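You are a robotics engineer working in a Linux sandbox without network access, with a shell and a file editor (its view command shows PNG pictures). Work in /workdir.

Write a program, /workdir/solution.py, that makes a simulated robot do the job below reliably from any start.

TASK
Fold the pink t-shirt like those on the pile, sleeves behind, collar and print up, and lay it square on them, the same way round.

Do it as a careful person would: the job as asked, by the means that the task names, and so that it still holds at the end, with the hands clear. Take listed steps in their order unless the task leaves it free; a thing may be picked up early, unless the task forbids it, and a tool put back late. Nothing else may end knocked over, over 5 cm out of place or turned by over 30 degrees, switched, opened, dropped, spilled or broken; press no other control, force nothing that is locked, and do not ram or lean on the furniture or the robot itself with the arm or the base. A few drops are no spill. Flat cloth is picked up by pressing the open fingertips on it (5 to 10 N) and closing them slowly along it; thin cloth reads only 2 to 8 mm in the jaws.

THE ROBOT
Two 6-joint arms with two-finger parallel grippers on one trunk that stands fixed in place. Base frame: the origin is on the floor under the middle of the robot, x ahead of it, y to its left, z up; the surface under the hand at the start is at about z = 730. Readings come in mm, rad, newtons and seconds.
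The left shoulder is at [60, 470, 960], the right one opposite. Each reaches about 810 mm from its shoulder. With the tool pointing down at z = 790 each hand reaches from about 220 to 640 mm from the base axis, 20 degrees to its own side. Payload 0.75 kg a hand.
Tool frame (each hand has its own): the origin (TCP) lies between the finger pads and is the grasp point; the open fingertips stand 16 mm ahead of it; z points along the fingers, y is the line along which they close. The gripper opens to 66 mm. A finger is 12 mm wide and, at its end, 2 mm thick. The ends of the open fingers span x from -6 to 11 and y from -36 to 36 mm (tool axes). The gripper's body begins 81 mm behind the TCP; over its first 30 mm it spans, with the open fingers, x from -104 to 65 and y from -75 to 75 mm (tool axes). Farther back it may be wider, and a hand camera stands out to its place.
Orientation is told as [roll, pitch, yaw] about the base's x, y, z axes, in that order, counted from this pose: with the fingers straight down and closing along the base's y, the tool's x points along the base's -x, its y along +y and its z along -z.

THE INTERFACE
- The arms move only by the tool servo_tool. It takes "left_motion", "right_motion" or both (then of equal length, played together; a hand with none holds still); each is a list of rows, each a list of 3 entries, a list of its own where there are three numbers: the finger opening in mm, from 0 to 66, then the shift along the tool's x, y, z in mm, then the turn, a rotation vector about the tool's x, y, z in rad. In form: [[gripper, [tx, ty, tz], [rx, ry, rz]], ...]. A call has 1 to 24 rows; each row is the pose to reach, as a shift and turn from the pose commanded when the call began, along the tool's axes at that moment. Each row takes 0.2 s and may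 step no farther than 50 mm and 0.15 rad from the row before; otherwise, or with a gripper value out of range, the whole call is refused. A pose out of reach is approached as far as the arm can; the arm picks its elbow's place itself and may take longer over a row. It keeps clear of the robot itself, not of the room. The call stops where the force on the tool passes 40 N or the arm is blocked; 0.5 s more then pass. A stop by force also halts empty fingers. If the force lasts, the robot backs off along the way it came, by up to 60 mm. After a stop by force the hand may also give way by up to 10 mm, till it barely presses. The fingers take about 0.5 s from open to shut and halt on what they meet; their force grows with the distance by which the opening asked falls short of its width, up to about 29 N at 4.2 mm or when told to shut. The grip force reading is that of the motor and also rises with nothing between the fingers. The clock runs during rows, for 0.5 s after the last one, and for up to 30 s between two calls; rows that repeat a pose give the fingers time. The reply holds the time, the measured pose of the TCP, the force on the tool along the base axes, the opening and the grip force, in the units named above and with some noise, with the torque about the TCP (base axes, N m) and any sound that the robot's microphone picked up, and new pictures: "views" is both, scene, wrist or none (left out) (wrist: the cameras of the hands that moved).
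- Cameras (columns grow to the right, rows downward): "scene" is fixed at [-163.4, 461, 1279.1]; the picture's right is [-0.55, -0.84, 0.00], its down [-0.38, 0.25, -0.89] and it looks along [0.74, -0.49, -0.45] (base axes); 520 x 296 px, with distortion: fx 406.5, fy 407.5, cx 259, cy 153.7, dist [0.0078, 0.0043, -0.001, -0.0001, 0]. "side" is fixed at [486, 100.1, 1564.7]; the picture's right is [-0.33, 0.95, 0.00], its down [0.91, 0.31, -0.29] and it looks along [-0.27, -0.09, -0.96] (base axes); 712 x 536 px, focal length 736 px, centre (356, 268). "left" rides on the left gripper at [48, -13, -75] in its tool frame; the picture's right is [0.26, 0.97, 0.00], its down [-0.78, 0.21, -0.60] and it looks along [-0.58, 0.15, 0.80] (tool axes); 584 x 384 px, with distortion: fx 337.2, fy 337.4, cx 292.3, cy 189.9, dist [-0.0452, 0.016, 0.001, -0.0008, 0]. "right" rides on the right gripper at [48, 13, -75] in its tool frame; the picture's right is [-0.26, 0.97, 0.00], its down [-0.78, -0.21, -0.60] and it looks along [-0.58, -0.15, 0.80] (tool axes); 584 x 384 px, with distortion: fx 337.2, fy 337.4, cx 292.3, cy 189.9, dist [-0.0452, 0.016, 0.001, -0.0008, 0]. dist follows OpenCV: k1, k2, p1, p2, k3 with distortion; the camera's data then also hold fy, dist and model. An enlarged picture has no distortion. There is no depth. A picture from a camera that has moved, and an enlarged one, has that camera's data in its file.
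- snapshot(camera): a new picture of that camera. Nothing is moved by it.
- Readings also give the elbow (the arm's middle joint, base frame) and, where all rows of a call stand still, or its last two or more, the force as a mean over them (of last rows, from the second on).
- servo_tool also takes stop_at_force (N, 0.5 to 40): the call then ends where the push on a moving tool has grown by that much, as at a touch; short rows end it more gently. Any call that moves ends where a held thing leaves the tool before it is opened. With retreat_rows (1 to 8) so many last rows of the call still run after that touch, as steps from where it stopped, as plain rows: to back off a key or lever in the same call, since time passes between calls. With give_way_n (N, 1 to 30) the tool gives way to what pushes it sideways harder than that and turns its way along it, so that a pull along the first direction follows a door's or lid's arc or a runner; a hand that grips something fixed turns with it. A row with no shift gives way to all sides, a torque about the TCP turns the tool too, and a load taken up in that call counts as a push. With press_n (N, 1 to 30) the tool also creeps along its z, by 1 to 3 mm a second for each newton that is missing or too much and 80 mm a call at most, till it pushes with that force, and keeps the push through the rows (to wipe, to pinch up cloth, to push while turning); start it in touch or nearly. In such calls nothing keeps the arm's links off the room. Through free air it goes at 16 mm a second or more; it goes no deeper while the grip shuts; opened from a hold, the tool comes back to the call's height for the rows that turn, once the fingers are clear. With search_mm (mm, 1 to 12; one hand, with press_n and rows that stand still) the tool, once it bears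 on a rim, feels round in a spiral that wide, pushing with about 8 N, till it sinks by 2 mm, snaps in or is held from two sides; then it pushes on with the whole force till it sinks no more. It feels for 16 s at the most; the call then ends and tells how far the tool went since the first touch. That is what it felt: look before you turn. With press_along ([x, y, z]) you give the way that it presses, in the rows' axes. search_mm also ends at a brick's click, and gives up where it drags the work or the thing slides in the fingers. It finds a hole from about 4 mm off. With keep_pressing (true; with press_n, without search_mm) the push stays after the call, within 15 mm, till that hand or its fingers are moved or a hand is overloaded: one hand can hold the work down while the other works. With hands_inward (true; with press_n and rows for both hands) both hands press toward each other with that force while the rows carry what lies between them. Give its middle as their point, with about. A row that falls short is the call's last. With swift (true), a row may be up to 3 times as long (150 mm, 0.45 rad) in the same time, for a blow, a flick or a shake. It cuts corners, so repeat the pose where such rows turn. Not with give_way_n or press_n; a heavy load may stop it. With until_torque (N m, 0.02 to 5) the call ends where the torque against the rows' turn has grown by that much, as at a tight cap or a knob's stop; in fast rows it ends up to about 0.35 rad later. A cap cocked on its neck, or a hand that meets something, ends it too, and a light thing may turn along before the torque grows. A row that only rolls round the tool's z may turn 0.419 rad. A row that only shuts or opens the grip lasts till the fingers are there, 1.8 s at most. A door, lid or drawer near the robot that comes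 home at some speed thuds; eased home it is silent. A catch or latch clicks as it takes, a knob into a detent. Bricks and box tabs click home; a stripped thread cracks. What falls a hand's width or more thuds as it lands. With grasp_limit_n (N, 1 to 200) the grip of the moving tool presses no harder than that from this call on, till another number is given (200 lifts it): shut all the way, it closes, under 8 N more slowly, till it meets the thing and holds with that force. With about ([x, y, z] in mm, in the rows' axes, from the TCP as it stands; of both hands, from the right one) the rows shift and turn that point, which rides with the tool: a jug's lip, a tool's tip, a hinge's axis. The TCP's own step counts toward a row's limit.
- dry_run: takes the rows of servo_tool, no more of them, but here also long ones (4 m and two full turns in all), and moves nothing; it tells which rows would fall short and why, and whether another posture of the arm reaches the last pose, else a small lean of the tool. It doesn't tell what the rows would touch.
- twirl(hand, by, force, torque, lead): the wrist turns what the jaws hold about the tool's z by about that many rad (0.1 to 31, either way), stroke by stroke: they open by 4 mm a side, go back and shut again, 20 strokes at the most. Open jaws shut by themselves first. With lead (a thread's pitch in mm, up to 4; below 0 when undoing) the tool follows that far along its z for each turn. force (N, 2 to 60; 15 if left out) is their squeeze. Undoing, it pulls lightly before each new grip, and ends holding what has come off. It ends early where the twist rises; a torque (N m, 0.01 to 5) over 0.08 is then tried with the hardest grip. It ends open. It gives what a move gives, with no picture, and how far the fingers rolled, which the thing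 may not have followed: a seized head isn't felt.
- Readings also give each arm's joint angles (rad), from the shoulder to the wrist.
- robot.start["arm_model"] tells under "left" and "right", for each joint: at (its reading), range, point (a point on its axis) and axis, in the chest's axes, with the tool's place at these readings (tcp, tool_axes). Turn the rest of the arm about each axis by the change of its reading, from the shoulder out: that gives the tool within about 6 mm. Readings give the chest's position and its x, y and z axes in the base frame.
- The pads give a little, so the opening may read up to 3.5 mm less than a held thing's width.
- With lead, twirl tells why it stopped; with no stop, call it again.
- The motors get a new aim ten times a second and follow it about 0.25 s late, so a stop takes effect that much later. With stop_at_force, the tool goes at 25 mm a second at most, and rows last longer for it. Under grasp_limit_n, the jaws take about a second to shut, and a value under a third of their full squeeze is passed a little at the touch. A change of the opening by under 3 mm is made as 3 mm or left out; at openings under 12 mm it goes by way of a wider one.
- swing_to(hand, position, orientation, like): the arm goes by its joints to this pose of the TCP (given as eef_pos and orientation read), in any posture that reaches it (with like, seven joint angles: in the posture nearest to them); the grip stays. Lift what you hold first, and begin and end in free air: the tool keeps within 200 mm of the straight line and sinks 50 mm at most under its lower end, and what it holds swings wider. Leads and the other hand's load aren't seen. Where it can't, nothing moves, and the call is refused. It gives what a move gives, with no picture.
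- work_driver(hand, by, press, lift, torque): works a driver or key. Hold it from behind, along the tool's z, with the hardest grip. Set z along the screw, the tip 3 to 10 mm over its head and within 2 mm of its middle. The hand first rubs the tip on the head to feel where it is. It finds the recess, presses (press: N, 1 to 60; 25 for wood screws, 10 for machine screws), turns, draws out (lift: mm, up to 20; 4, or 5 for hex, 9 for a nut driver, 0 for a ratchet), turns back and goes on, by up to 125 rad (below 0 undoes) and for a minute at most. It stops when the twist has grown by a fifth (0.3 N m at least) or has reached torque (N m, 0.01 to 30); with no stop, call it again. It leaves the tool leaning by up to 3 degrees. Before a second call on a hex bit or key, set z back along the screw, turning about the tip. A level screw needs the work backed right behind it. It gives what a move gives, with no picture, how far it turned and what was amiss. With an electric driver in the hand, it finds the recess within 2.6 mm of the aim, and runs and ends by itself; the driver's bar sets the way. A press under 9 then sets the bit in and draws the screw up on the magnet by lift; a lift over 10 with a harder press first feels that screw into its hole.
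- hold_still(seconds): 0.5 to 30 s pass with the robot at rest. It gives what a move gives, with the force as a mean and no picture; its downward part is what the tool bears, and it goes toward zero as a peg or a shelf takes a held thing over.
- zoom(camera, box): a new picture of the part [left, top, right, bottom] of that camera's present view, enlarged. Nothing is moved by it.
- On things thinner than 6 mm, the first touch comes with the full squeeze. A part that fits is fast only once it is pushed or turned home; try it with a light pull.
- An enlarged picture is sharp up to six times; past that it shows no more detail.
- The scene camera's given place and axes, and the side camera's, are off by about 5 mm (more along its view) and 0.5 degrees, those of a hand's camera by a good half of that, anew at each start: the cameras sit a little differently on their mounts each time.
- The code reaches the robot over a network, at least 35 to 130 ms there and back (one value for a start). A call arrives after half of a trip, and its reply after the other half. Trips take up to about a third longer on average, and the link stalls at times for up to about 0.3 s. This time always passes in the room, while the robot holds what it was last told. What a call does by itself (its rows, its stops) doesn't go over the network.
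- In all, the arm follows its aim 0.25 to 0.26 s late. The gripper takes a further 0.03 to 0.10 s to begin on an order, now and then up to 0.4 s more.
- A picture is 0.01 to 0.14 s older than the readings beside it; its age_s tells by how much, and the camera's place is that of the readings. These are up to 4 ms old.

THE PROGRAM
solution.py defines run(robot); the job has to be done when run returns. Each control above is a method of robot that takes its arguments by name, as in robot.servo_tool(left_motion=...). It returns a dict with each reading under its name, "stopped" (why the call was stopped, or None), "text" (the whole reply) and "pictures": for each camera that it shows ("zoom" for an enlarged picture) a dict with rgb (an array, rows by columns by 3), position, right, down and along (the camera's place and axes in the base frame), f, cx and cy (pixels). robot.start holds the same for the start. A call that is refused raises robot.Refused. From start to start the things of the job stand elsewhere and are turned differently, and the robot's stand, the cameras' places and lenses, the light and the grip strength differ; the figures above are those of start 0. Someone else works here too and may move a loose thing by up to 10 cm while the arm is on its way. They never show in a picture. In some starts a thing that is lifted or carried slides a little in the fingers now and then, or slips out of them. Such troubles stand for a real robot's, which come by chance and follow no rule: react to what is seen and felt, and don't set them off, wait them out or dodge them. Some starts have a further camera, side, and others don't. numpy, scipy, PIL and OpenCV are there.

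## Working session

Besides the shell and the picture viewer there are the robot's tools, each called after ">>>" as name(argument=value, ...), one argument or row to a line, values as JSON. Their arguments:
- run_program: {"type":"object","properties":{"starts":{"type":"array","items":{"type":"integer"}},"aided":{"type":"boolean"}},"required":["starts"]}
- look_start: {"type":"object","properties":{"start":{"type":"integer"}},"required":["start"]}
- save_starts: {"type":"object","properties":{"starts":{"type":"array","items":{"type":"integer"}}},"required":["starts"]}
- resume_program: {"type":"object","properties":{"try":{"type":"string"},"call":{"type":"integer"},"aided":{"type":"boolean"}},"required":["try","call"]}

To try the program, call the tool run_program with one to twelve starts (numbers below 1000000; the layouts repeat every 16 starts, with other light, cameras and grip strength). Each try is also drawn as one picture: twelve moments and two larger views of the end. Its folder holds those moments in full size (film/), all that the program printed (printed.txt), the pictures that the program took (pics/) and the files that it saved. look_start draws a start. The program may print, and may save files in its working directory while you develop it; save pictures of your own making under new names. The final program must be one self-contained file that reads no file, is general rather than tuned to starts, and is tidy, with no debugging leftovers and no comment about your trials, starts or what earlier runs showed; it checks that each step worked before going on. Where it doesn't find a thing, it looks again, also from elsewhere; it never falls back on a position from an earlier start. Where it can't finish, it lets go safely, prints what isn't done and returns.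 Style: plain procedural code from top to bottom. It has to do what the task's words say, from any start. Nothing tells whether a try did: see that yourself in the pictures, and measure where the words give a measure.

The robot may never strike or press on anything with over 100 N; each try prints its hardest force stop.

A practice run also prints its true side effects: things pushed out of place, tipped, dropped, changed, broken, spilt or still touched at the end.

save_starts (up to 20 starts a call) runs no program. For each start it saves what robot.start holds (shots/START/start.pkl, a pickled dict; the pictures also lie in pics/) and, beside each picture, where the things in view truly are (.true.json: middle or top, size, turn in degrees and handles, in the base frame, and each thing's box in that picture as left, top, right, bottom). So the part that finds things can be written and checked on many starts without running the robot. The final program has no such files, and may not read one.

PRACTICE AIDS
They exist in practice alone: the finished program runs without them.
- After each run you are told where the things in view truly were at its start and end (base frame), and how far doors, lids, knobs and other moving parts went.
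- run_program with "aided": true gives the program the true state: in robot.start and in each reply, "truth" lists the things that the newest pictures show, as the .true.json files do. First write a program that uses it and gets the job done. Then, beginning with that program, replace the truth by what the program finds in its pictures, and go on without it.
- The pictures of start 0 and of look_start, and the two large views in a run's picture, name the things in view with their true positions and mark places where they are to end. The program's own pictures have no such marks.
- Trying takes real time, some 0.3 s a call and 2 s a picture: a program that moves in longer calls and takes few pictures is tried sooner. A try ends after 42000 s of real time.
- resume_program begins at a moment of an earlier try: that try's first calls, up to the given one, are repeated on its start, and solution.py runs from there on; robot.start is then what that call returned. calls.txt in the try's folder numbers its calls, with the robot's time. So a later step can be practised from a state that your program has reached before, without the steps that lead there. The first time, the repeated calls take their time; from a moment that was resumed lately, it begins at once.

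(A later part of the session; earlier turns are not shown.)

```bash
cd /workdir; ls; ls dev; wc dev/core.py; cat dev/core.py
```

```text
dev
pics
runs
shots
solution.py
start0
a.png
b.png
cal.py
cloth.py
col.py
core.py
e1.py
e2.py
e3.py
e4.py
e5.py
e6.py
e7.py
e8.py
fake.py
fr15.pkl
fr19.pkl
held15.pkl
held18.pkl
jit.py
kin.py
lib0.py
lib1.py
mont.py
o15.txt
o19.txt
off.py
ov_scene.png
ov_side.png
overview.py
packet0.pkl
packet1.pkl
packet2.pkl
pnp.json
pnp.py
s1.py
s10.py
s11.py
s2.py
s3.py
s4.py
s5.py
s6.py
s7.py
s8.py
s9.py
strip1.pkl
strip15_0.pkl
strip19_0.pkl
strip2.pkl
strip3.pkl
t1.py
t2.py
t3.py
t4.py
tv.py
util.py
  768  4781 36987 dev/core.py
"""Fold the pink t-shirt like those on the pile and lay it square on them.

The shirt is turned across the table, both sides are folded under, and the
strip is lifted by its middle and laid on the pile, the hem half underneath.
That takes both hands, so the pile is drawn within their reach and then put back.

Lengths are in mm and headings in degrees. A place on a shirt is (u, v): u runs
from the hem to the collar and v to the left of the middle line.
"""
from collections import namedtuple
from types import SimpleNamespace

import cv2
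import numpy as np
from scipy import ndimage, optimize
from scipy.spatial.transform import Rotation

HANDS = {"left": 1, "right": -1}
UP = np.array([0.0, 0.0, 1.0])
DOWNWARD = np.diag([-1.0, 1.0, -1.0])
TABLE = 730.0
PILE_HEIGHT = 42.0
OPEN = 66.0

# Corners of the gripper, from the fingertips in tool axes.
GRIPPER = np.array([(x, y, z) for x in (-28, 28) for y in (-75, 75) for z in (-97, -130)]
                   + [(x, y, z) for x, z in ((66, -92), (-104, -97), (-104, -135)) for y in (-22, 22)]
                   + [(x, y, -55) for x in (-18, 22) for y in (-35, 35)], float)
LEANS = np.radians([(x, y, 0) for x in range(-70, 71, 5) for y in range(-70, 71, 5)])

# Likely errors of a camera (place, turn) and of its arm (place, joint angles).
CAMERA_ERRORS = np.r_[[3.0] * 3, [0.006] * 3]
ARM_ERRORS = np.r_[[5.0] * 3, np.radians([1, 1, 1, 3, 2.5, 3])]

# Left half of the shirt's outline, and the middle and radius of its print.
OUTLINE = np.array([(0, -50), (0, 166.5), (262, 167), (249, 204), (340, 258), (347, 252), (380, 200),
                    (409, 141), (438, 68), (449, 55), (437, 28), (434, 0), (434, -50)], np.float32)
OUTLINE_DISTANCE = np.array([[-cv2.pointPolygonTest(np.vstack([OUTLINE[1:-1], OUTLINE[-2:0:-1] * np.float32([1, -1])]), (u, v), True)
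                              for v in range(0, 400, 2)] for u in range(-150, 600, 2)])
PRINT_U, PRINT_RADIUS = 290, 54
MIDDLE = 225
PACKET_MIDDLE = 337

CELL = 5
GRID = np.stack(np.meshgrid(np.arange(0, 850, CELL), np.arange(-850, 650, CELL), indexing="ij"), -1)

HALF_WIDTH = 87
SHOULDER_EXTRA = 0
SIDE_LIFT, SIDE_REACH = 135, 125
FOLD_U, FOLD_V = 200, 60
ROLL_IN = 0
STRIP_PLACE = np.array([420.0, 80.0])
PILE_PLACE = np.array([355.0, -155.0])

# A shirt lies with (MIDDLE, 0) at (x, y); it shows from v = -right to left, and from u = start on.
Shirt = namedtuple("Shirt", "x y heading left right start height")
FLAT = Shirt(450, 0, 0, 300, 300, -50, 2)
FOLDED = Shirt(330, -400, 0, 89, 89, MIDDLE, PILE_HEIGHT - 8)

state = SimpleNamespace()


class Trouble(Exception):
    """A step didn't work."""


# ---------------------------------------------------------------- geometry

def direction(heading):
    angle = np.radians(heading)
    return np.stack([np.cos(angle), np.sin(angle)], -1)


def heading_of(vector):
    return np.degrees(np.arctan2(vector[1], vector[0]))


def wrapped(degrees):
    return (degrees + 180) % 360 - 180


def above(xy, height):
    xy = np.asarray(xy, float)
    return np.concatenate([xy, np.full(xy.shape[:-1] + (1,), TABLE + height)], -1)


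def turned(vector):
    return Rotation.from_rotvec(vector).as_matrix()


def turn_between(a, b):
    return Rotation.from_matrix(a.T @ b).as_rotvec()


def blend(a, b, share):
    return a @ turned(turn_between(a, b) * share)


def tool_axes(yaw, tilt=0):
    """Fingers closing across yaw, their tips level and tilted toward it."""
    angles = np.stack(np.broadcast_arrays(yaw, -np.asarray(tilt)), -1)
    return Rotation.from_euler("ZY", angles, degrees=True).as_matrix() @ DOWNWARD


def leaned(tool, heading, degrees):
    return turned(np.r_[direction(heading - 90), 0] * np.radians(degrees)) @ tool


def spot(shirt, u, v=0):
    u, v = np.asarray(u, float)[..., None], np.asarray(v, float)[..., None]
    return (shirt.x, shirt.y) + (u - MIDDLE) * direction(shirt.heading) + v * direction(shirt.heading + 90)


def on_shirt(shirt, points):
    offset = points - np.array([shirt.x, shirt.y])
    return offset @ direction(shirt.heading) + MIDDLE, offset @ direction(shirt.heading + 90)


def outside(shirt, points):
    """How far the points lie outside the shirt's outline; negative within it."""
    u, v = on_shirt(shirt, points)
    whole = ndimage.map_coordinates(OUTLINE_DISTANCE, [(u + 150) / 2, abs(v) / 2], order=1, mode="nearest")
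    return np.max([whole, v - shirt.left, -v - shirt.right, shirt.start - u], 0)


def curve(corners, step):
    """Evenly spaced points along a line with rounded corners, eased at its ends."""
    points = np.array(corners, float)
    for _ in range(2):
        cuts = np.stack([0.75 * points[:-1] + 0.25 * points[1:], 0.25 * points[:-1] + 0.75 * points[1:]], 1)
        points = np.vstack([points[0], *cuts, points[-1]])
    length = np.r_[0, np.cumsum(np.linalg.norm(np.diff(points, axis=0), axis=1))]
    stops = eased(length[-1] / step) * length[-1]
    return np.stack([np.interp(stops, length, column) for column in points.T], 1)


def eased(steps):
    sizes = np.r_[0.5, np.ones(max(int(np.ceil(steps)) - 1, 0)), 0.5]
    return np.cumsum(sizes) / sizes.sum()


# ---------------------------------------------------------------- the arms

def arm(hand, tip, tool):
    """Joint axes, points on them and joint angles for fingertip poses."""
    shoulder = np.array([60, 470 * HANDS[hand], 960.0])
    wrist = tip - 216 * tool[..., 2] - shoulder
    radius, span = np.hypot(wrist[..., 0], wrist[..., 1]), np.linalg.norm(wrist, axis=-1)
    bent = np.minimum(span, 604)
    slope = np.arctan2(radius, wrist[..., 2])
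    upper = slope - np.arccos(np.clip((306 ** 2 + bent ** 2 - 300 ** 2) / (612 * bent), -1, 1))
    lower = slope + np.arccos(np.clip((300 ** 2 + bent ** 2 - 306 ** 2) / (600 * bent), -1, 1))
    outward = wrist * [1, 1, 0] / radius[..., None]
    elbow = 306 * (outward * np.sin(upper)[..., None] + UP * np.cos(upper)[..., None])
    forearm = outward * np.sin(lower)[..., None] + UP * np.cos(lower)[..., None]
    across = np.cross(UP, outward)
    hinge = np.cross(forearm, tool[..., 2])
    sine = np.linalg.norm(hinge, axis=-1)
    axes = (UP, across, across, forearm, hinge / (sine[..., None] + 1e-9), tool[..., 2])
    points = (0 * wrist, 0 * wrist, elbow, wrist, wrist, wrist)
    return SimpleNamespace(
        axes=np.stack(np.broadcast_arrays(*axes), -2), points=np.stack(points, -2) + shoulder, span=span, upper=upper,
        twist=np.arctan2((np.cross(across, hinge) * forearm).sum(-1), (across * hinge).sum(-1)),
        bend=np.arctan2(sine, (forearm * tool[..., 2]).sum(-1)),
        roll=np.arctan2((hinge * tool[..., 0]).sum(-1), (hinge * tool[..., 1]).sum(-1)))


def strain(hand, tip, tool):
    """By about how many mm poses pass the arm's limits or near the trunk, wall or table."""
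    joints = arm(hand, tip, tool)
    body = np.asarray(tip)[..., None, :] + np.einsum("...ij,kj->...ki", tool, GRIPPER)
    excess = np.broadcast_arrays(
        joints.span - 585, (joints.upper - 1.38) * 400, (0.3 - joints.bend) * 200, (joints.bend - 2.05) * 200,
        (abs(joints.twist) - 1.9) * 100, (abs(joints.roll) - 2.85) * 200,
        np.minimum(195 - body[..., 0], 850 - body[..., 2]).max(-1),
        body[..., 0].max(-1) - state.wall, TABLE + 15 - body[..., 2].min(-1), 0)
    return np.max(excess, 0)


def reading(hand):
    """The fingertips' place and the tool's axes as the motors tell them."""
    tool = Rotation.from_euler("xyz", state.reply[hand + "_orientation"]).as_matrix() @ DOWNWARD
    return np.array(state.reply[hand + "_eef_pos"]) + 16 * tool[:, 2], tool


def misreading(joints, tip, errors):
    """The shift and turn from a pose as read to the true one."""
    shift = errors[6:9] + errors[9:] @ np.cross(joints.axes, tip - joints.points)
    return shift, turned(errors[9:] @ joints.axes)


def pose(hand):
    tip, tool = reading(hand)
    shift, turn = misreading(arm(hand, tip, tool), tip, state.errors[hand])
    return tip + shift, turn @ tool


def as_read(hand, tip, tool):
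    read_tip, read_tool = tip, tool
    for _ in range(2):
        shift, turn = misreading(arm(hand, read_tip, read_tool), read_tip, state.errors[hand])
        read_tip, read_tool = tip - shift, turn.T @ tool
    return read_tip, read_tool


def play(paths, **options):
    """Take the hands along their lists of (fingertip place, tool axes, opening)."""
    ahead = [{hand: (*as_read(hand, tip, tool), gap) for hand, (tip, tool, gap) in zip(paths, stop)}
             for stop in zip(*paths.values())]
    hitches = 0
    while ahead:
        begin = last = {hand: reading(hand) for hand in paths}
        rows, passed = [], []
        for index, stop in enumerate(ahead):
            moves = {hand: (stop[hand][0] - last[hand][0], turn_between(last[hand][1], stop[hand][1])) for hand in paths}
            parts = 1 + int(max(max(np.linalg.norm(shift) / 47, np.linalg.norm(turn) / 0.148) for shift, turn in moves.values()))
            for share in np.arange(1, parts + 1) / parts:
                rows.append({hand: (last[hand][0] + shift * share, last[hand][1] @ turned(turn * share), stop[hand][2])
                             for hand, (shift, turn) in moves.items()})
                passed.append(index + (share == 1))
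            last = stop
        rows = rows[:int(np.ceil(len(rows) / np.ceil(len(rows) / 24)))]
        motions = {}
        for hand, (tip0, tool0) in begin.items():
            motions[hand + "_motion"] = [
                [float(gap), (tool0.T @ (tip - tip0 - 16 * (tool - tool0)[:, 2])).tolist(), turn_between(tool0, tool).tolist()]
                for tip, tool, gap in (row[hand] for row in rows)]
            state.gap[hand] = rows[-1][hand][2]
        state.reply = state.robot.servo_tool(views="none", **motions, **options)
        reached = passed[len(rows) - 1]
        stopped = state.reply["stopped"]
        if stopped or "out of reach" in state.reply["text"]:
            hitches += 1
            if hitches > 4 or (stopped and "left the tool" not in state.reply["text"]):
                raise Trouble("an arm was stopped on its way")
            misses = [sum(np.linalg.norm(row[hand][0] - reading(hand)[0]) + abs(row[hand][2] - state.reply[hand + "_grip_width"])
                          + 100 * np.linalg.norm(turn_between(row[hand][1], reading(hand)[1])) for hand in paths) for row in rows]
            reached = max(passed[int(np.argmin(misses))], 1)
        ahead = ahead[reached:]


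def within_reach(hand, tips, tools):
    """The tools along a path, leaned smoothly and no more than reach and room demand."""
    size = (LEANS ** 2).sum(1)
    change = 12 * ((LEANS[:, None] - LEANS) ** 2).sum(-1)
    cost, came_from, leans = np.where(size == 0, 0, 1e9), [], turned(LEANS)
    for tip, tool in zip(tips, tools):
        total = cost + change
        came_from.append(total.argmin(1))
        cost = total.min(1) + size + strain(hand, tip, leans @ tool) ** 2 / 4
    chosen = [cost.argmin()]
    for earlier in came_from[:0:-1]:
        chosen.append(earlier[chosen[-1]])
    lean = LEANS[chosen[::-1]]
    lean[1:-1] = (lean[:-2] + 2 * lean[1:-1] + lean[2:]) / 4
    return turned(lean) @ np.array(tools)


def follow(tips, tools=None, gap=None):
    """Take the fingertips along these points while the tools turn to the given axes."""
    paths = {}
    for hand, points in tips.items():
        now = pose(hand)[1]
        wanted = [blend(now, tools[hand], share) if tools else now for share in np.arange(1, len(points) + 1) / len(points)]
        paths[hand] = [(tip, tool, state.gap[hand] if gap is None else gap)
                       for tip, tool in zip(points, within_reach(hand, points, wanted))]
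    play(paths)


def move(goals, gap=None, step=42):
    """Take each hand straight to its (fingertip place, tool axes)."""
    now = {hand: pose(hand) for hand in goals}
    shares = eased(max(max(np.linalg.norm(tip - now[hand][0]) / step, np.linalg.norm(turn_between(now[hand][1], tool)) / 0.13)
                       for hand, (tip, tool) in goals.items()))
    follow({hand: now[hand][0] + np.outer(shares, tip - now[hand][0]) for hand, (tip, _) in goals.items()},
           {hand: tool for hand, (_, tool) in goals.items()}, gap)


def shift_by(shifts, gap=None, step=25):
    move({hand: (pose(hand)[0] + shift, pose(hand)[1]) for hand, shift in shifts.items()}, gap, step)


def set_fingers(hands, gaps, **options):
    play({hand: [(*pose(hand), gap) for gap in gaps] for hand in hands}, **options)


def level_tool(hand, xy, yaw, tilt=0):
    """Axes near these with which both fingertips can press on the table at xy."""
    turns, tilts = (grid.ravel() for grid in np.meshgrid(np.arange(-30, 31, 3), np.arange(-45, 46, 3)))
    tools = tool_axes(yaw + turns, tilts)
    return tools[np.argmin(strain(hand, above(xy, -15), tools) ** 2 + (turns / 15) ** 2 + ((tilts - tilt) / 30) ** 2)]


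def hover(grips, gap, height=0):
    move({hand: (above(xy, height + 70), tool) for hand, (xy, tool) in grips.items()}, gap)


def descend(grips, gap, height):
    for clearance in (16, 0):
        play({hand: [(above(xy, height + clearance), tool, gap)] * 2 for hand, (xy, tool) in grips.items()})


def let_go(hands, gap=24):
    set_fingers(hands, [gap] * 2)
    shift_by({hand: 30 * UP - 40 * pose(hand)[1][:, 2] for hand in hands})


# ---------------------------------------------------------------- seeing

def describe(camera, picture):
    """Sort a picture's pixels into pink, green and those that the robot hides."""
    lens = np.array([[picture["f"], 0, picture["cx"]], [0, picture.get("fy", picture["f"]), picture["cy"]], [0, 0, 1]])
    rgb = cv2.undistort(np.array(picture["rgb"], np.uint8), lens, np.array(picture.get("dist", [0] * 5), float))
    rgb = cv2.GaussianBlur(rgb.astype(np.float32), (0, 0), 0.8) + 4
    red, yellow, light = np.log(rgb[..., 0] / rgb[..., 1]), np.log(rgb[..., 1] / rgb[..., 2]), rgb.max(2)
    white = np.percentile(light, 90)
    grey = (np.hypot(red, yellow) < 0.16) & (light > 0.7 * white)
    if grey.mean() > 0.02:
        red, yellow = red - np.median(red[grey]), yellow - np.median(yellow[grey])
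    hidden = light < 0.42 * white
    colours = {"pink": (red - 1.3 * np.maximum(yellow - 0.04, 0) > 0.13) & (yellow > -0.1) & ~hidden,
               "green": (red < -0.1) & (abs(yellow - 0.04) < 0.12) & ~hidden}
    colours["either"] = colours["pink"] | colours["green"]
    view = SimpleNamespace(camera=camera, lens=lens, colours=colours, hidden=hidden, position=np.array(picture["position"], float),
< truncated lines 390-537 >
...:
    """Find the flat shirt; looking at it from several sides also tells how the arms misread."""
    views = take_views(state.errors)
    for _ in range(3):
        shirt = search(views, "pink", FLAT, 45)
        centre = np.clip((shirt.x, shirt.y), (350, -200), (550, 250))
        views = []
        for turn, height, tilt, shift in ((100, 330, -8, 100), (45, 360, -5, 60), (-10, 340, -12, 60)):
            views += look_at({hand: centre + (0, side * shift) for hand, side in HANDS.items()}, height, turn, tilt)
        views += take_views(["scene"])
        shirt = calibrate(views, search(views, "pink", shirt, 12))
        shares = [agreement([view], "pink", shirt, 8) for view in views if view.camera in HANDS]
        if agreement(views, "pink", shirt)[0] > 0.7 and max(wrong for _, wrong in shares) < 0.06:
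            return shirt
        state.errors = {camera: 0 * errors for camera, errors in state.errors.items()}
    raise Trouble("the pink t-shirt wasn't found lying flat")


def find(colour, expected, hands=tuple(HANDS), free=(), spread=30, tolerance=0.1):
    """Look for a shirt of the expected shape, from elsewhere too if need be."""
    shirt = expected
    for turn, height in ((0, 330), (40, 380), (-20, 380)):
        centre = np.clip(spot(shirt, (max(shirt.start, 0) + 449) / 2), (300, -600), (560, 250))
        apart = 55 * (len(hands) - 1)
        views = look_at({hand: centre + (0, HANDS[hand] * apart) for hand in hands}, height, turn) + take_views(["scene"])
        shirt = refine(views, colour, search(views, colour, expected, spread), free)
        in_view, wrong = agreement(views, colour, shirt)
        if in_view > 0.65 and wrong < tolerance:
            return shirt, views
        if in_view < 0.15:
            shirt = expected
    raise Trouble("the %s doesn't lie as expected" % ("pink t-shirt" if colour == "pink" else "pile"))


def still_there(colour, shirt, hands):
    """Whether the hands, from close by, see the shirt where it was."""
    return agreement(take_views([*hands, "scene"]), colour, shirt, 15)[1] < 0.12


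def find_pile():
    """The pile's top shirt; its print lies toward the end away from the collar."""
    guess = search(take_views(["right", "scene"]), "green", FOLDED, 45)
    if agreement(take_views(["right", "scene"]), "green", guess, 25)[1] > 0.3:
        guess = FOLDED
    return find("green", guess._replace(heading=0), ["right"], spread=180)[0]


# ---------------------------------------------------------------- handling

def sliding_grips(shirt, goal):
    """Two places to press on, and tool axes, that stay within reach while the shirt slides to goal."""
    width = min(shirt.left, shirt.right, 165) - 28
    u, v, yaw, tilt = (grid.ravel() for grid in np.meshgrid(
        np.linspace(50, 380, 12), np.linspace(-width, width, 8), (-30, 0, 30), (-20, 0, 12, 24), indexing="ij"))
    costs, tools = {}, {}
    turn = goal.heading - shirt.heading
    for hand, side in HANDS.items():
        begin = yaw - side * 70 - turn / 2
        cost = (tilt / 24) ** 2 + (yaw / 60) ** 2
        for share in np.linspace(0, 1, 5):
            between = Shirt(*(a + (b - a) * share for a, b in zip(shirt, goal)))
            cost += strain(hand, above(spot(between, u, v), -15), tool_axes(begin + turn * share, tilt)) ** 2 / 10
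        best = cost.reshape(-1, 12).argmin(1) + np.arange(0, len(u), 12)
        costs[hand], tools[hand] = cost[best], tool_axes(begin[best], tilt[best])
    u, v = u[::12], v[::12]
    total = costs["left"][:, None] + costs["right"]
    total += (np.hypot(u[:, None] + u - 2 * MIDDLE, v[:, None] + v) / 60) ** 2
    total += (np.maximum(260 - np.hypot(u[:, None] - u, v[:, None] - v), 0) / 30) ** 2
    total += 10 * ((abs(v[:, None]) < 25) | (abs(v) < 25) | (v[:, None] * v > 0))
    for lying in (shirt, goal):
        places = spot(lying, u, v)
        total += (np.maximum(60 - (places[:, None, 1] - places[:, 1]), 0) / 10) ** 2
    chosen = np.unravel_index(total.argmin(), total.shape)
    return {hand: (spot(shirt, u[k], v[k]), tools[hand][k]) for hand, k in zip(HANDS, chosen)}


def carry_along(hands, begin, end, turn, shares, **options):
    """Move the hands as one body: the point begin goes to end while they turn about it."""
    paths = {}
    for hand in hands:
        tip, tool = pose(hand)
        paths[hand] = []
        for share, turn_share in shares:
            spin = turned(UP * np.radians(turn * turn_share))
            centre = np.r_[begin + (end - begin) * share, 0]
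            paths[hand].append((centre + spin @ (tip - np.r_[begin, 0]), spin @ tool, state.gap[hand]))
    play(paths, **options)


def slide_shirt(shirt, place, heading):
    """Slide and turn the shirt on the table under both hands' fingertips."""
    for _ in range(4):
        if abs(heading - shirt.heading) < 7 and np.linalg.norm(place - spot(shirt, MIDDLE)) < 30:
            return shirt
        goal = shirt._replace(x=place[0], y=place[1], heading=heading)
        grips = sliding_grips(shirt, goal)
        hover(grips, 24)
        if still_there("pink", shirt, HANDS):
            descend(grips, 24, 10 + shirt.height)
            set_fingers(HANDS, [24] * 3, press_n=5)
            shares = eased(max(abs(heading - shirt.heading) / 7, np.linalg.norm(place - spot(shirt, MIDDLE)) / 15))
            carry_along(HANDS, spot(shirt, MIDDLE), place, heading - shirt.heading,
                        zip(1 - (1 - shares) ** 2, shares), press_n=5)
            shift_by(dict.fromkeys(HANDS, 70 * UP), step=35)
            shirt = goal
        shirt = find("pink", shirt, free=folded_edges(shirt))[0]
    raise Trouble("the pink t-shirt couldn't be turned")


def folded_edges(shirt):
    return [edge for edge in HANDS if getattr(shirt, edge) < FLAT.left]


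def thickness(hand):
    """What the fingers hold, as a firm grip would read it."""
    return state.reply[hand + "_grip_width"] - 0.05 * max(25 - state.reply[hand + "_gripper_force"], 0)


def pinch(grips, gap, least, height, drift=(0, 0)):
    """Press the open fingertips on the cloth and close them, again where too few layers were caught."""
    hands = list(grips)
    for attempt in range(4):
        descend({hand: grips[hand] for hand in hands}, gap, height + 10)
        press = min(6 + 2 * attempt, 9)
        set_fingers(hands, [gap] * 4, press_n=press)
        gaps = list(np.arange(gap - 5, 7, -5)) + [5, 0, 0]
        paths = {}
        for hand in hands:
            tip, tool = pose(hand)
            paths[hand] = [(tip + np.r_[drift, 0] * (1 - opening / gap) + tool[:, 0] * 0.1 * row, tool, opening)
                           for row, opening in enumerate(gaps)]
        play(paths, press_n=press, grasp_limit_n=25)
        play({hand: [(pose(hand)[0] + UP * rise, pose(hand)[1], 0) for rise in (10, 22, 34)] for hand in hands})
        hands = [hand for hand in hands if thickness(hand) < (least if attempt < 2 else 1.5)]
        if not hands:
            return
        play({hand: [(above(pose(hand)[0][:2] - np.multiply(drift, 1 - share), height + 4), pose(hand)[1], gap * (1 - share))
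                     for share in (1, 0.6, 0.3, 0)] for hand in hands})
    raise Trouble("the cloth couldn't be pinched up")


def fold_side(shirt, edge):
    """Lift one side along its fold line, let the flap hang, and lay the shirt back on top of it."""
    side, gap = HANDS[edge], 44
    for _ in range(4):
        if getattr(shirt, edge) < HALF_WIDTH + 18:
            return shirt
        inward = -side * direction(shirt.heading + 90)
        lengthwise = {"left": 398, "right": 20}
        lines = {"left": HALF_WIDTH - 19 + SHOULDER_EXTRA, "right": HALF_WIDTH - 19}
        grips = {}
        for hand, u in lengthwise.items():
            xy = spot(shirt, u, side * (lines[hand] + gap / 2))
            grips[hand] = xy, level_tool(hand, xy, shirt.heading - 90 - 90 * HANDS[hand])
        hover(grips, gap)
        if still_there("pink", shirt, HANDS):
            pinch(grips, gap, 2.5, 2, inward * gap / 2)
            ends = {hand: spot(shirt, u + 3 * HANDS[hand], side * lines[hand]) for hand, u in lengthwise.items()}
            reach, lift = SIDE_REACH, SIDE_LIFT
            for corners in ([(0, 15), (8, 40), (0.35 * reach, 0.78 * lift), (0.8 * reach, lift), (reach, lift)],
                            [(reach, lift), (reach - 15, lift - 45), (0.45 * reach, 46), (12, 17), (-6, 12)]):
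                follow({hand: np.array([above(ends[hand] + inward * d, z) for d, z in curve(corners, 28)]) for hand in HANDS},
                       {hand: tool for hand, (_, tool) in grips.items()})
            let_go(HANDS)
            shirt = shirt._replace(**{edge: HALF_WIDTH}, height=8)
        shirt = find("pink", shirt, free=folded_edges(shirt))[0]
    raise Trouble("a side of the pink t-shirt didn't fold under")


def pile_offset(pile, place, heading):
    return np.linalg.norm(place - spot(pile, PACKET_MIDDLE)), abs(wrapped(heading - pile.heading))


def placed(pile, place, heading):
    x, y = place - (PACKET_MIDDLE - MIDDLE) * direction(heading)
    return pile._replace(x=x, y=y, heading=heading)


def draw_pile(pile):
    """Slide the pile under the right hand's fingertips to where both hands reach over it."""
    for _ in range(4):
        distance, turn = pile_offset(pile, PILE_PLACE, 0)
        if distance < 25 and turn < 14:
            break
        centre = spot(pile, PACKET_MIDDLE)
        grips = {"right": (centre, level_tool("right", centre, pile.heading + 60))}
        hover(grips, OPEN, PILE_HEIGHT)
        if still_there("green", pile, grips):
            descend(grips, OPEN, PILE_HEIGHT + 10)
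            set_fingers(grips, [OPEN] * 3, press_n=9)
            shares = eased(distance / 18)
            end = PILE_PLACE + (PILE_PLACE - centre) * 8 / max(distance, 8)
            carry_along(grips, centre, end, -pile.heading, zip(shares, shares), press_n=9)
            shift_by({"right": 70 * UP}, step=35)
            pile = placed(pile, PILE_PLACE, 0)
        pile = find("green", pile, ["right"], spread=45)[0]
    if pile_offset(pile, PILE_PLACE, 0)[0] > 45:
        raise Trouble("the pile couldn't be drawn within reach")
    return pile


def lay_on_pile(shirt, pile):
    """Lift the strip by its middle and lay it on the pile, from the collar end to the fold."""
    gap = 50
    middle = (shirt.left - shirt.right) / 2
    grips = {}
    for hand, side in HANDS.items():
        xy = spot(shirt, FOLD_U, middle + side * FOLD_V)
        grips[hand] = xy, level_tool(hand, xy, shirt.heading - side * 90, 25)
    hover(grips, gap)
    pinch(grips, gap, 4.5, 10)

    def carry(corners, step, lean):
        points = curve([(*xy, z, heading) for xy, z, heading in corners], step)
        heading = points[-1, 3]
        follow({hand: np.array([above(p[:2] + side * (FOLD_V + 2) * direction(p[3] + 90), p[2]) for p in points])
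                for hand, side in HANDS.items()},
               {hand: leaned(tool_axes(heading - side * 90, 25 + ROLL_IN), heading, lean) for hand, side in HANDS.items()})

    def over_pile(along, height):
        return spot(pile, PACKET_MIDDLE + along), PILE_HEIGHT + height, pile.heading

    begin = spot(shirt, FOLD_U, middle)
    carry([(begin, 20, shirt.heading), (begin, PILE_HEIGHT + 260, shirt.heading), (begin, PILE_HEIGHT + 285, shirt.heading), over_pile(135, 285)], 30, 15)
    carry([over_pile(135, 285), over_pile(-75, 50), over_pile(-100, 18)], 24, 30)
    let_go(HANDS)


def push_pile(pile, colour, place, heading):
    """One push with the right hand's two fingertips on a side of the pile, toward this place and heading."""
    centre = spot(pile, PACKET_MIDDLE)
    way, turn = place - centre, wrapped(heading - pile.heading)
    normals = pile.heading + np.array([-90, 0, 90])
    normal = normals[np.argmax(direction(normals + turn / 2) @ way * [1.5, 1, 1.5])]
    depth, breadth = (114, 89) if normal == pile.heading else (92, 112)
    slant = np.clip(wrapped(heading_of(way) - normal - turn / 2), -24, 24)
    last = direction(normal + turn)
    length = max(way @ last / (direction(normal + turn / 2 + slant) @ last), 0)
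    turn = np.clip(turn, -0.18 * length, 0.18 * length)
    end = centre + length * direction(normal + turn / 2 + slant)
    aside = np.clip(depth * np.tan(np.radians(slant)), 45 - breadth, breadth - 45)
    contact = centre - depth * direction(normal) - aside * direction(normal + 90)
    begin = contact - 28 * direction(normal)
    options = [tool_axes(normal + flip, tilt * (-1 if flip else 1)) for tilt in (28, 22, 16, 10) for flip in (0, 180)]
    tool = min(options, key=lambda axes: max(strain("right", above(begin, 8), axes), 3)
               + strain("right", above(contact + end - centre, 8), turned(UP * np.radians(turn)) @ axes))
    grips = {"right": (begin, tool)}
    hover(grips, OPEN, 20)
    if not still_there(colour, pile, grips):
        return pile
    descend(grips, OPEN, 11)
    play({"right": [(above(begin + (contact - begin) * share, 11), tool, OPEN) for share in (0.5, 1)]})
    shares = eased(length / 18)
    carry_along(grips, centre, end, turn, zip(shares, shares))
    back = np.r_[direction(normal + turn) * -30, 0]
    follow({"right": pose("right")[0] + np.array([back / 2, back, back + 40 * UP, back + 80 * UP])})
    return placed(pile, end, pile.heading + turn)


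def put_pile_back(pile, colour, home):
    place = spot(home, PACKET_MIDDLE)
    for _ in range(4):
        distance, turn = pile_offset(pile, place, home.heading)
        if distance < 22 and turn < 15:
            return
        pile = find(colour, push_pile(pile, colour, place, home.heading), ["right"], tolerance=0.2)[0]
    raise Trouble("the pile isn't back in its place")


def work_place(shirt, pile):
    """Where the flat shirt can turn clear of the wall and the pile."""
    corners = spot(pile, np.linspace(MIDDLE, 449, 9), 105)
    room = np.sqrt(np.maximum(295 ** 2 - (corners[:, 0] - 400) ** 2, 0))
    return np.array([400, np.clip(max((corners[:, 1] + room).max(), min(shirt.y + 90, 40)), -40, 140)])


def park(hand):
    move({hand: (np.array([330, 400 * HANDS[hand], 1020.0]), tool_axes(-HANDS[hand] * 60))})


def run(robot):
    state.robot, state.reply, state.wall = robot, robot.start, 680
    state.gap = dict.fromkeys(HANDS, OPEN)
    state.errors = {"left": np.zeros(15), "right": np.zeros(15), "scene": np.zeros(6)}
    shirt = survey()
    state.wall = spot(shirt, 449)[0] + 35
    home = find_pile()
    shirt = slide_shirt(shirt, work_place(shirt, home), 90)
    shirt = fold_side(shirt, "left")
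    shirt = fold_side(shirt, "right")
    shirt = slide_shirt(shirt, STRIP_PLACE, 0)
    home = find("green", home, ["right"])[0]
    pile = draw_pile(home)
    lay_on_pile(shirt, pile)
    packet = find("pink", pile._replace(height=PILE_HEIGHT + 10), free=("left", "right", "start"), tolerance=0.3)[0]
    park("left")
    put_pile_back(pile._replace(height=PILE_HEIGHT + 5), "either", home)
```

```bash
cd /workdir/dev; cat fake.py; cat off.py; cat util.py; cat tv.py; cat mont.py; grep -n "LAY\b\|PILE\b" -A6 lib1.py | head -40
```

```text
"""kinematic stand-in for the robot: checks row limits and prints strains"""
import sys,json,pickle,numpy as np
from scipy.spatial.transform import Rotation as Rot
R0=np.diag([-1.,1,-1])
class Fake:
    class Refused(Exception): pass
    def __init__(s,i,truths=None):
        s.start=pickle.load(open(f'/workdir/shots/{i}/start.pkl','rb')); s.t=0
        s.truth=json.load(open(f'/workdir/shots/{i}/pics/000_side.true.json'))['things']; s.start['truth']=s.truth; s.truths=truths or []
        s.c={h:[np.array(s.start[h+'_eef_pos'],float),Rot.from_euler('xyz',s.start[h+'_orientation']).as_matrix()@R0,66] for h in('left','right')}
    def reply(s):
        r=dict(time_s=s.t,stopped=None,text='time_s',truth=s.truth,pictures={c:None for c in('left','right','side','scene')})
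        for h,(p,R,g) in s.c.items():
            p=p.copy(); p[2]=max(p[2],732-16*R[2,2])
            r.update({h+'_eef_pos':p,h+'_orientation':Rot.from_matrix(R@R0).as_euler('xyz'),h+'_grip_width':max(g,3),h+'_gripper_force':20,h+'_ft_force':[0,0,0]})
        return r
    def servo_tool(s,views=None,**k):
        for h in s.c:
            rows=k.get(h+'_motion')
            if not rows: continue
            assert len(rows)<=24
            a,b=np.zeros(3),Rot.identity()
            for g,t,w in rows:
                assert np.linalg.norm(t-a)<=50.01 and (b.inv()*Rot.from_rotvec(w)).magnitude()<=.1501,(t,a,w); a,b=np.array(t),Rot.from_rotvec(w)
            p,R,_=s.c[h]; s.c[h]=[p+R@a,R@b.as_matrix(),g]; n=len(rows)
            if 'press_n' in k: p,R,g=s.c[h]; p+=R[:,2]*((732-p[2]-16*R[2,2])/R[2,2]+13)
        s.t+=.2*n+.5; return s.reply()
    def snapshot(s,camera):
        if camera=='side' and s.truths: s.truth=s.truths.pop(0) or s.truth
        return s.reply()
def mk(o,ang,flip=1):
    a=np.radians(ang); eu=np.array([np.cos(a),np.sin(a)]); ev=flip*np.array([-eu[1],eu[0]]); at=lambda u,v:[*(o+u*eu+v*ev),732]
    return [dict(name='pink',centre=at(220,0),neck=at(434,0),own_corners=[at(0,166.5),at(0,-166.5),at(347,-252),at(347,252)],top_z=740,lies_open=1)]
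# offline: calibration on run 011 pictures
import core,glob,json,time,numpy as np
from core import *
from util import loadpic,shot
np.set_printoptions(precision=1,suppress=True,linewidth=200)
state.wall=700
for d in sorted(glob.glob('../runs/011_*')):
    st=int(d.split('start')[1]); tr=[t for t in json.load(open(f'../shots/{st}/pics/000_side.true.json'))['things'] if 'pink' in t['name']][0]
    a,b=np.array(tr['own_corners'][0][:2]),np.array(tr['own_corners'][1][:2]); hd=heading_of(a-b)-90; c=(a+b)/2+225*direction(hd)
    log=json.load(open(d+'/log.json')); fs=[f for f in sorted(glob.glob(d+'/pics/*.png')) if not f.split('/')[-1].startswith('000')]
    state.errors={"left": np.zeros(15), "right": np.zeros(15), "scene": np.zeros(6)}; state.reply=shot(st)
    v0=[describe(k,state.reply['pictures'][k]) for k in state.errors]; t=time.time(); s0=search(v0,'pink',FLAT,45); t1=time.time()-t
    V=[]
    for l,f in zip(log,fs):
        state.reply={l['h']+'_eef_pos':l['p'],l['h']+'_orientation':l['o']}; V.append(describe(l['h'],loadpic(f)))
    use=[v for v in V if v.camera=='left'][0:9:3]+[v for v in V if v.camera=='right'][0:7:3]+v0[2:]
    t=time.time(); s=calibrate(use,search(use,'pink',s0,12)); t=time.time()-t
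    print(st,'coarse',np.r_[s0[:2]-c,s0[2]-hd],'fit',np.r_[s[:2]-c,s[2]-hd],'t%.1f %.1f'%(t1,t),np.degrees(state.errors['left'][9:]),np.degrees(state.errors['right'][9:]))
    print('   wrong',np.array([agreement([v],'pink',s,8)[1]*100 for v in use]),' others',np.array([np.linalg.norm(np.array(refine([v],'pink',s)[:2])-s[:2]) for v in V if not any(v is u for u in use)]))
import pickle,json,numpy as np,cv2
from PIL import Image
def project(p,P):
    d=np.asarray(P,float)-np.asarray(p['position'])
    z=d@np.asarray(p['along']); x=d@np.asarray(p['right'])/z; y=d@np.asarray(p['down'])/z
    if 'dist' in p and p['dist'] is not None:
        k1,k2,p1,p2,k3=p['dist']; r2=np.minimum(x*x+y*y,3); g=1+k1*r2+k2*r2*r2+k3*r2**3
        x,y=x*g+2*p1*x*y+p2*(r2+2*x*x),y*g+p1*(r2+2*y*y)+2*p2*x*y
    u=p['f']*x+p['cx']; v=p.get('fy',p['f'])*y+p['cy']
    u=np.where(z>1,u,-1e4)
    return np.stack([u,v],-1)
def topview(p,z=732,xr=(100,850),yr=(-900,600),s=1.0):
    xs=np.arange(xr[1],xr[0],-s); ys=np.arange(yr[1],yr[0],-s)
    X,Y=np.meshgrid(xs,ys,indexing='ij')
    uv=project(p,np.stack([X,Y,np.full_like(X,z)],-1)).astype(np.float32)
    return cv2.remap(p['rgb'],uv[...,0],uv[...,1],cv2.INTER_LINEAR)
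def grid(im,xr,yr,s,step=100):
    im=im.copy()
    for x in range(int(np.ceil(xr[0]/step)*step),int(xr[1]),step):
        r=int((xr[1]-x)/s); cv2.line(im,(0,r),(im.shape[1],r),(0,0,255),1); cv2.putText(im,str(x),(2,r-2),0,0.4,(0,0,255))
    for y in range(int(np.ceil(yr[0]/step)*step),int(yr[1]),step):
        c=int((yr[1]-y)/s); cv2.line(im,(c,0),(c,im.shape[0]),(0,0,255),1); cv2.putText(im,str(y),(c+2,12),0,0.4,(0,0,255))
    return im
def shot(i): return pickle.load(open(f'/workdir/shots/{i}/start.pkl','rb'))
def loadpic(path):
    p=json.load(open(path.replace('.png','.json'))); p['rgb']=np.array(Image.open(path).convert('RGB')); return p
# tv.py out-cols scale run:pic ...   top views of pictures
import sys,glob,numpy as np,cv2
from util import *
cols=int(sys.argv[1]); s=float(sys.argv[2]); xr=tuple(map(float,sys.argv[3].split(','))); yr=tuple(map(float,sys.argv[4].split(','))); ims=[]
for a in sys.argv[5:]:
    run,pic,*z=a.split(':'); fs=sorted(glob.glob(f'/workdir/runs/{run}/pics/*{pic.lstrip("-")}*.png')); f=fs[-1] if pic[0]=='-' else fs[0]
    im=grid(topview(loadpic(f),float(z[0]) if z else 736,xr,yr,s),xr,yr,s); cv2.putText(im,run+' '+f.split('/')[-1],(3,im.shape[0]-5),0,.45,(255,0,0)); ims.append(im)
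while len(ims)%cols: ims.append(ims[0]*0)
Image.fromarray(np.vstack([np.hstack(ims[i:i+cols]) for i in range(0,len(ims),cols)])).save('/workdir/dev/a.png')
import sys,glob,os,numpy as np,cv2
from PIL import Image
# mont.py run cols width [filters...]
run=sys.argv[1]; cols=int(sys.argv[2]); W=int(sys.argv[3]); flt=sys.argv[4:]
d=glob.glob(f'/workdir/runs/{run}*')[0]
fs=sorted(glob.glob(d+'/pics/*.png'))
def ok(f):
    b=os.path.basename(f)[:-4]; n=int(b.split('_')[0]); names=[x for x in flt if x[0].isalpha()]; rs=[x for x in flt if x[0].isdigit()]
    a=not names or any(b.endswith(x) for x in names)
    c=not rs or any(int(r.split('-')[0])<=n<=int(r.split('-')[-1]) for r in rs)
    return a and c and (n>0 or rs)
fs=[f for f in fs if ok(f)]
H=int(W*0.7); ims=[]
for f in fs:
    im=np.array(Image.open(f).convert('RGB')); s=min(W/im.shape[1],H/im.shape[0])
    im=cv2.resize(im,None,fx=s,fy=s,interpolation=cv2.INTER_AREA if s<1 else cv2.INTER_CUBIC)[:H,:W]
    c=np.zeros((H,W,3),np.uint8); c[:im.shape[0],:im.shape[1]]=im
    cv2.putText(c,os.path.basename(f)[:-4],(3,14),0,0.5,(255,255,0),1); ims.append(c)
while len(ims)%cols: ims.append(np.zeros((H,W,3),np.uint8))
Image.fromarray(np.vstack([np.hstack(ims[i:i+cols]) for i in range(0,len(ims),cols)])).save('/workdir/dev/a.png')
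print(len(fs))
125:LAY=[(451,90),(463,142),(446,-35),(424,12),(428,103),(497,-88),(465,115),(463,129),(417,-122),(440,121),(424,167),(464,-64),(481,138),(499,-105),(449,-34),(453,50)]
126:def layout(): return int(np.argmin(np.linalg.norm(np.array(LAY)-pink()['centre'][:2],axis=1)))
127-
128-def leaned(R,d,deg):
129-    """fingers lean by deg so that the tips point toward horizontal direction d"""
130-    d=np.array([d[0],d[1],0.]); return Rot.from_rotvec(np.cross(d/np.linalg.norm(d),UP)*np.radians(deg)).as_matrix()@R
131-def heading(d): return np.degrees(np.arctan2(d[1],d[0]))
132-def unit(d): return np.asarray(d,float)/np.linalg.norm(d)
--
143:PILE=[(438,-336,-99),(475,-314,-61),(422,-545,-60),(439,-446,-109),(378,-385,-91),(502,-547,-69),(398,-393,-101),(440,-347,-86),(430,-580,-84),(495,-423,-115),(399,-294,-107),(453,-517,-89),(540,-391,-115),(474,-528,-60),(383,-454,-99),(434,-475,-78)]
144-def E(a): a=np.radians(a); return np.array([np.cos(a),np.sin(a)])
145-def brief(tag):
146-    r=S['r']; print(tag,f"t{r['time_s']:.0f}",*[f"{h[0]}{np.round(tip(h)).astype(int).tolist()} w{r[h+'_grip_width']}/{r[h+'_gripper_force']:.0f}" for h in SH])
147-def pshirt():
148-    for t in S['r'].get('truth') or []:
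149-        if 'pink' in t['name']: print('  T',str(np.array(t['own_corners']+[t['neck']]).astype(int).tolist()).replace(' ',''),int(t['top_z']),t['lies_open'])
```

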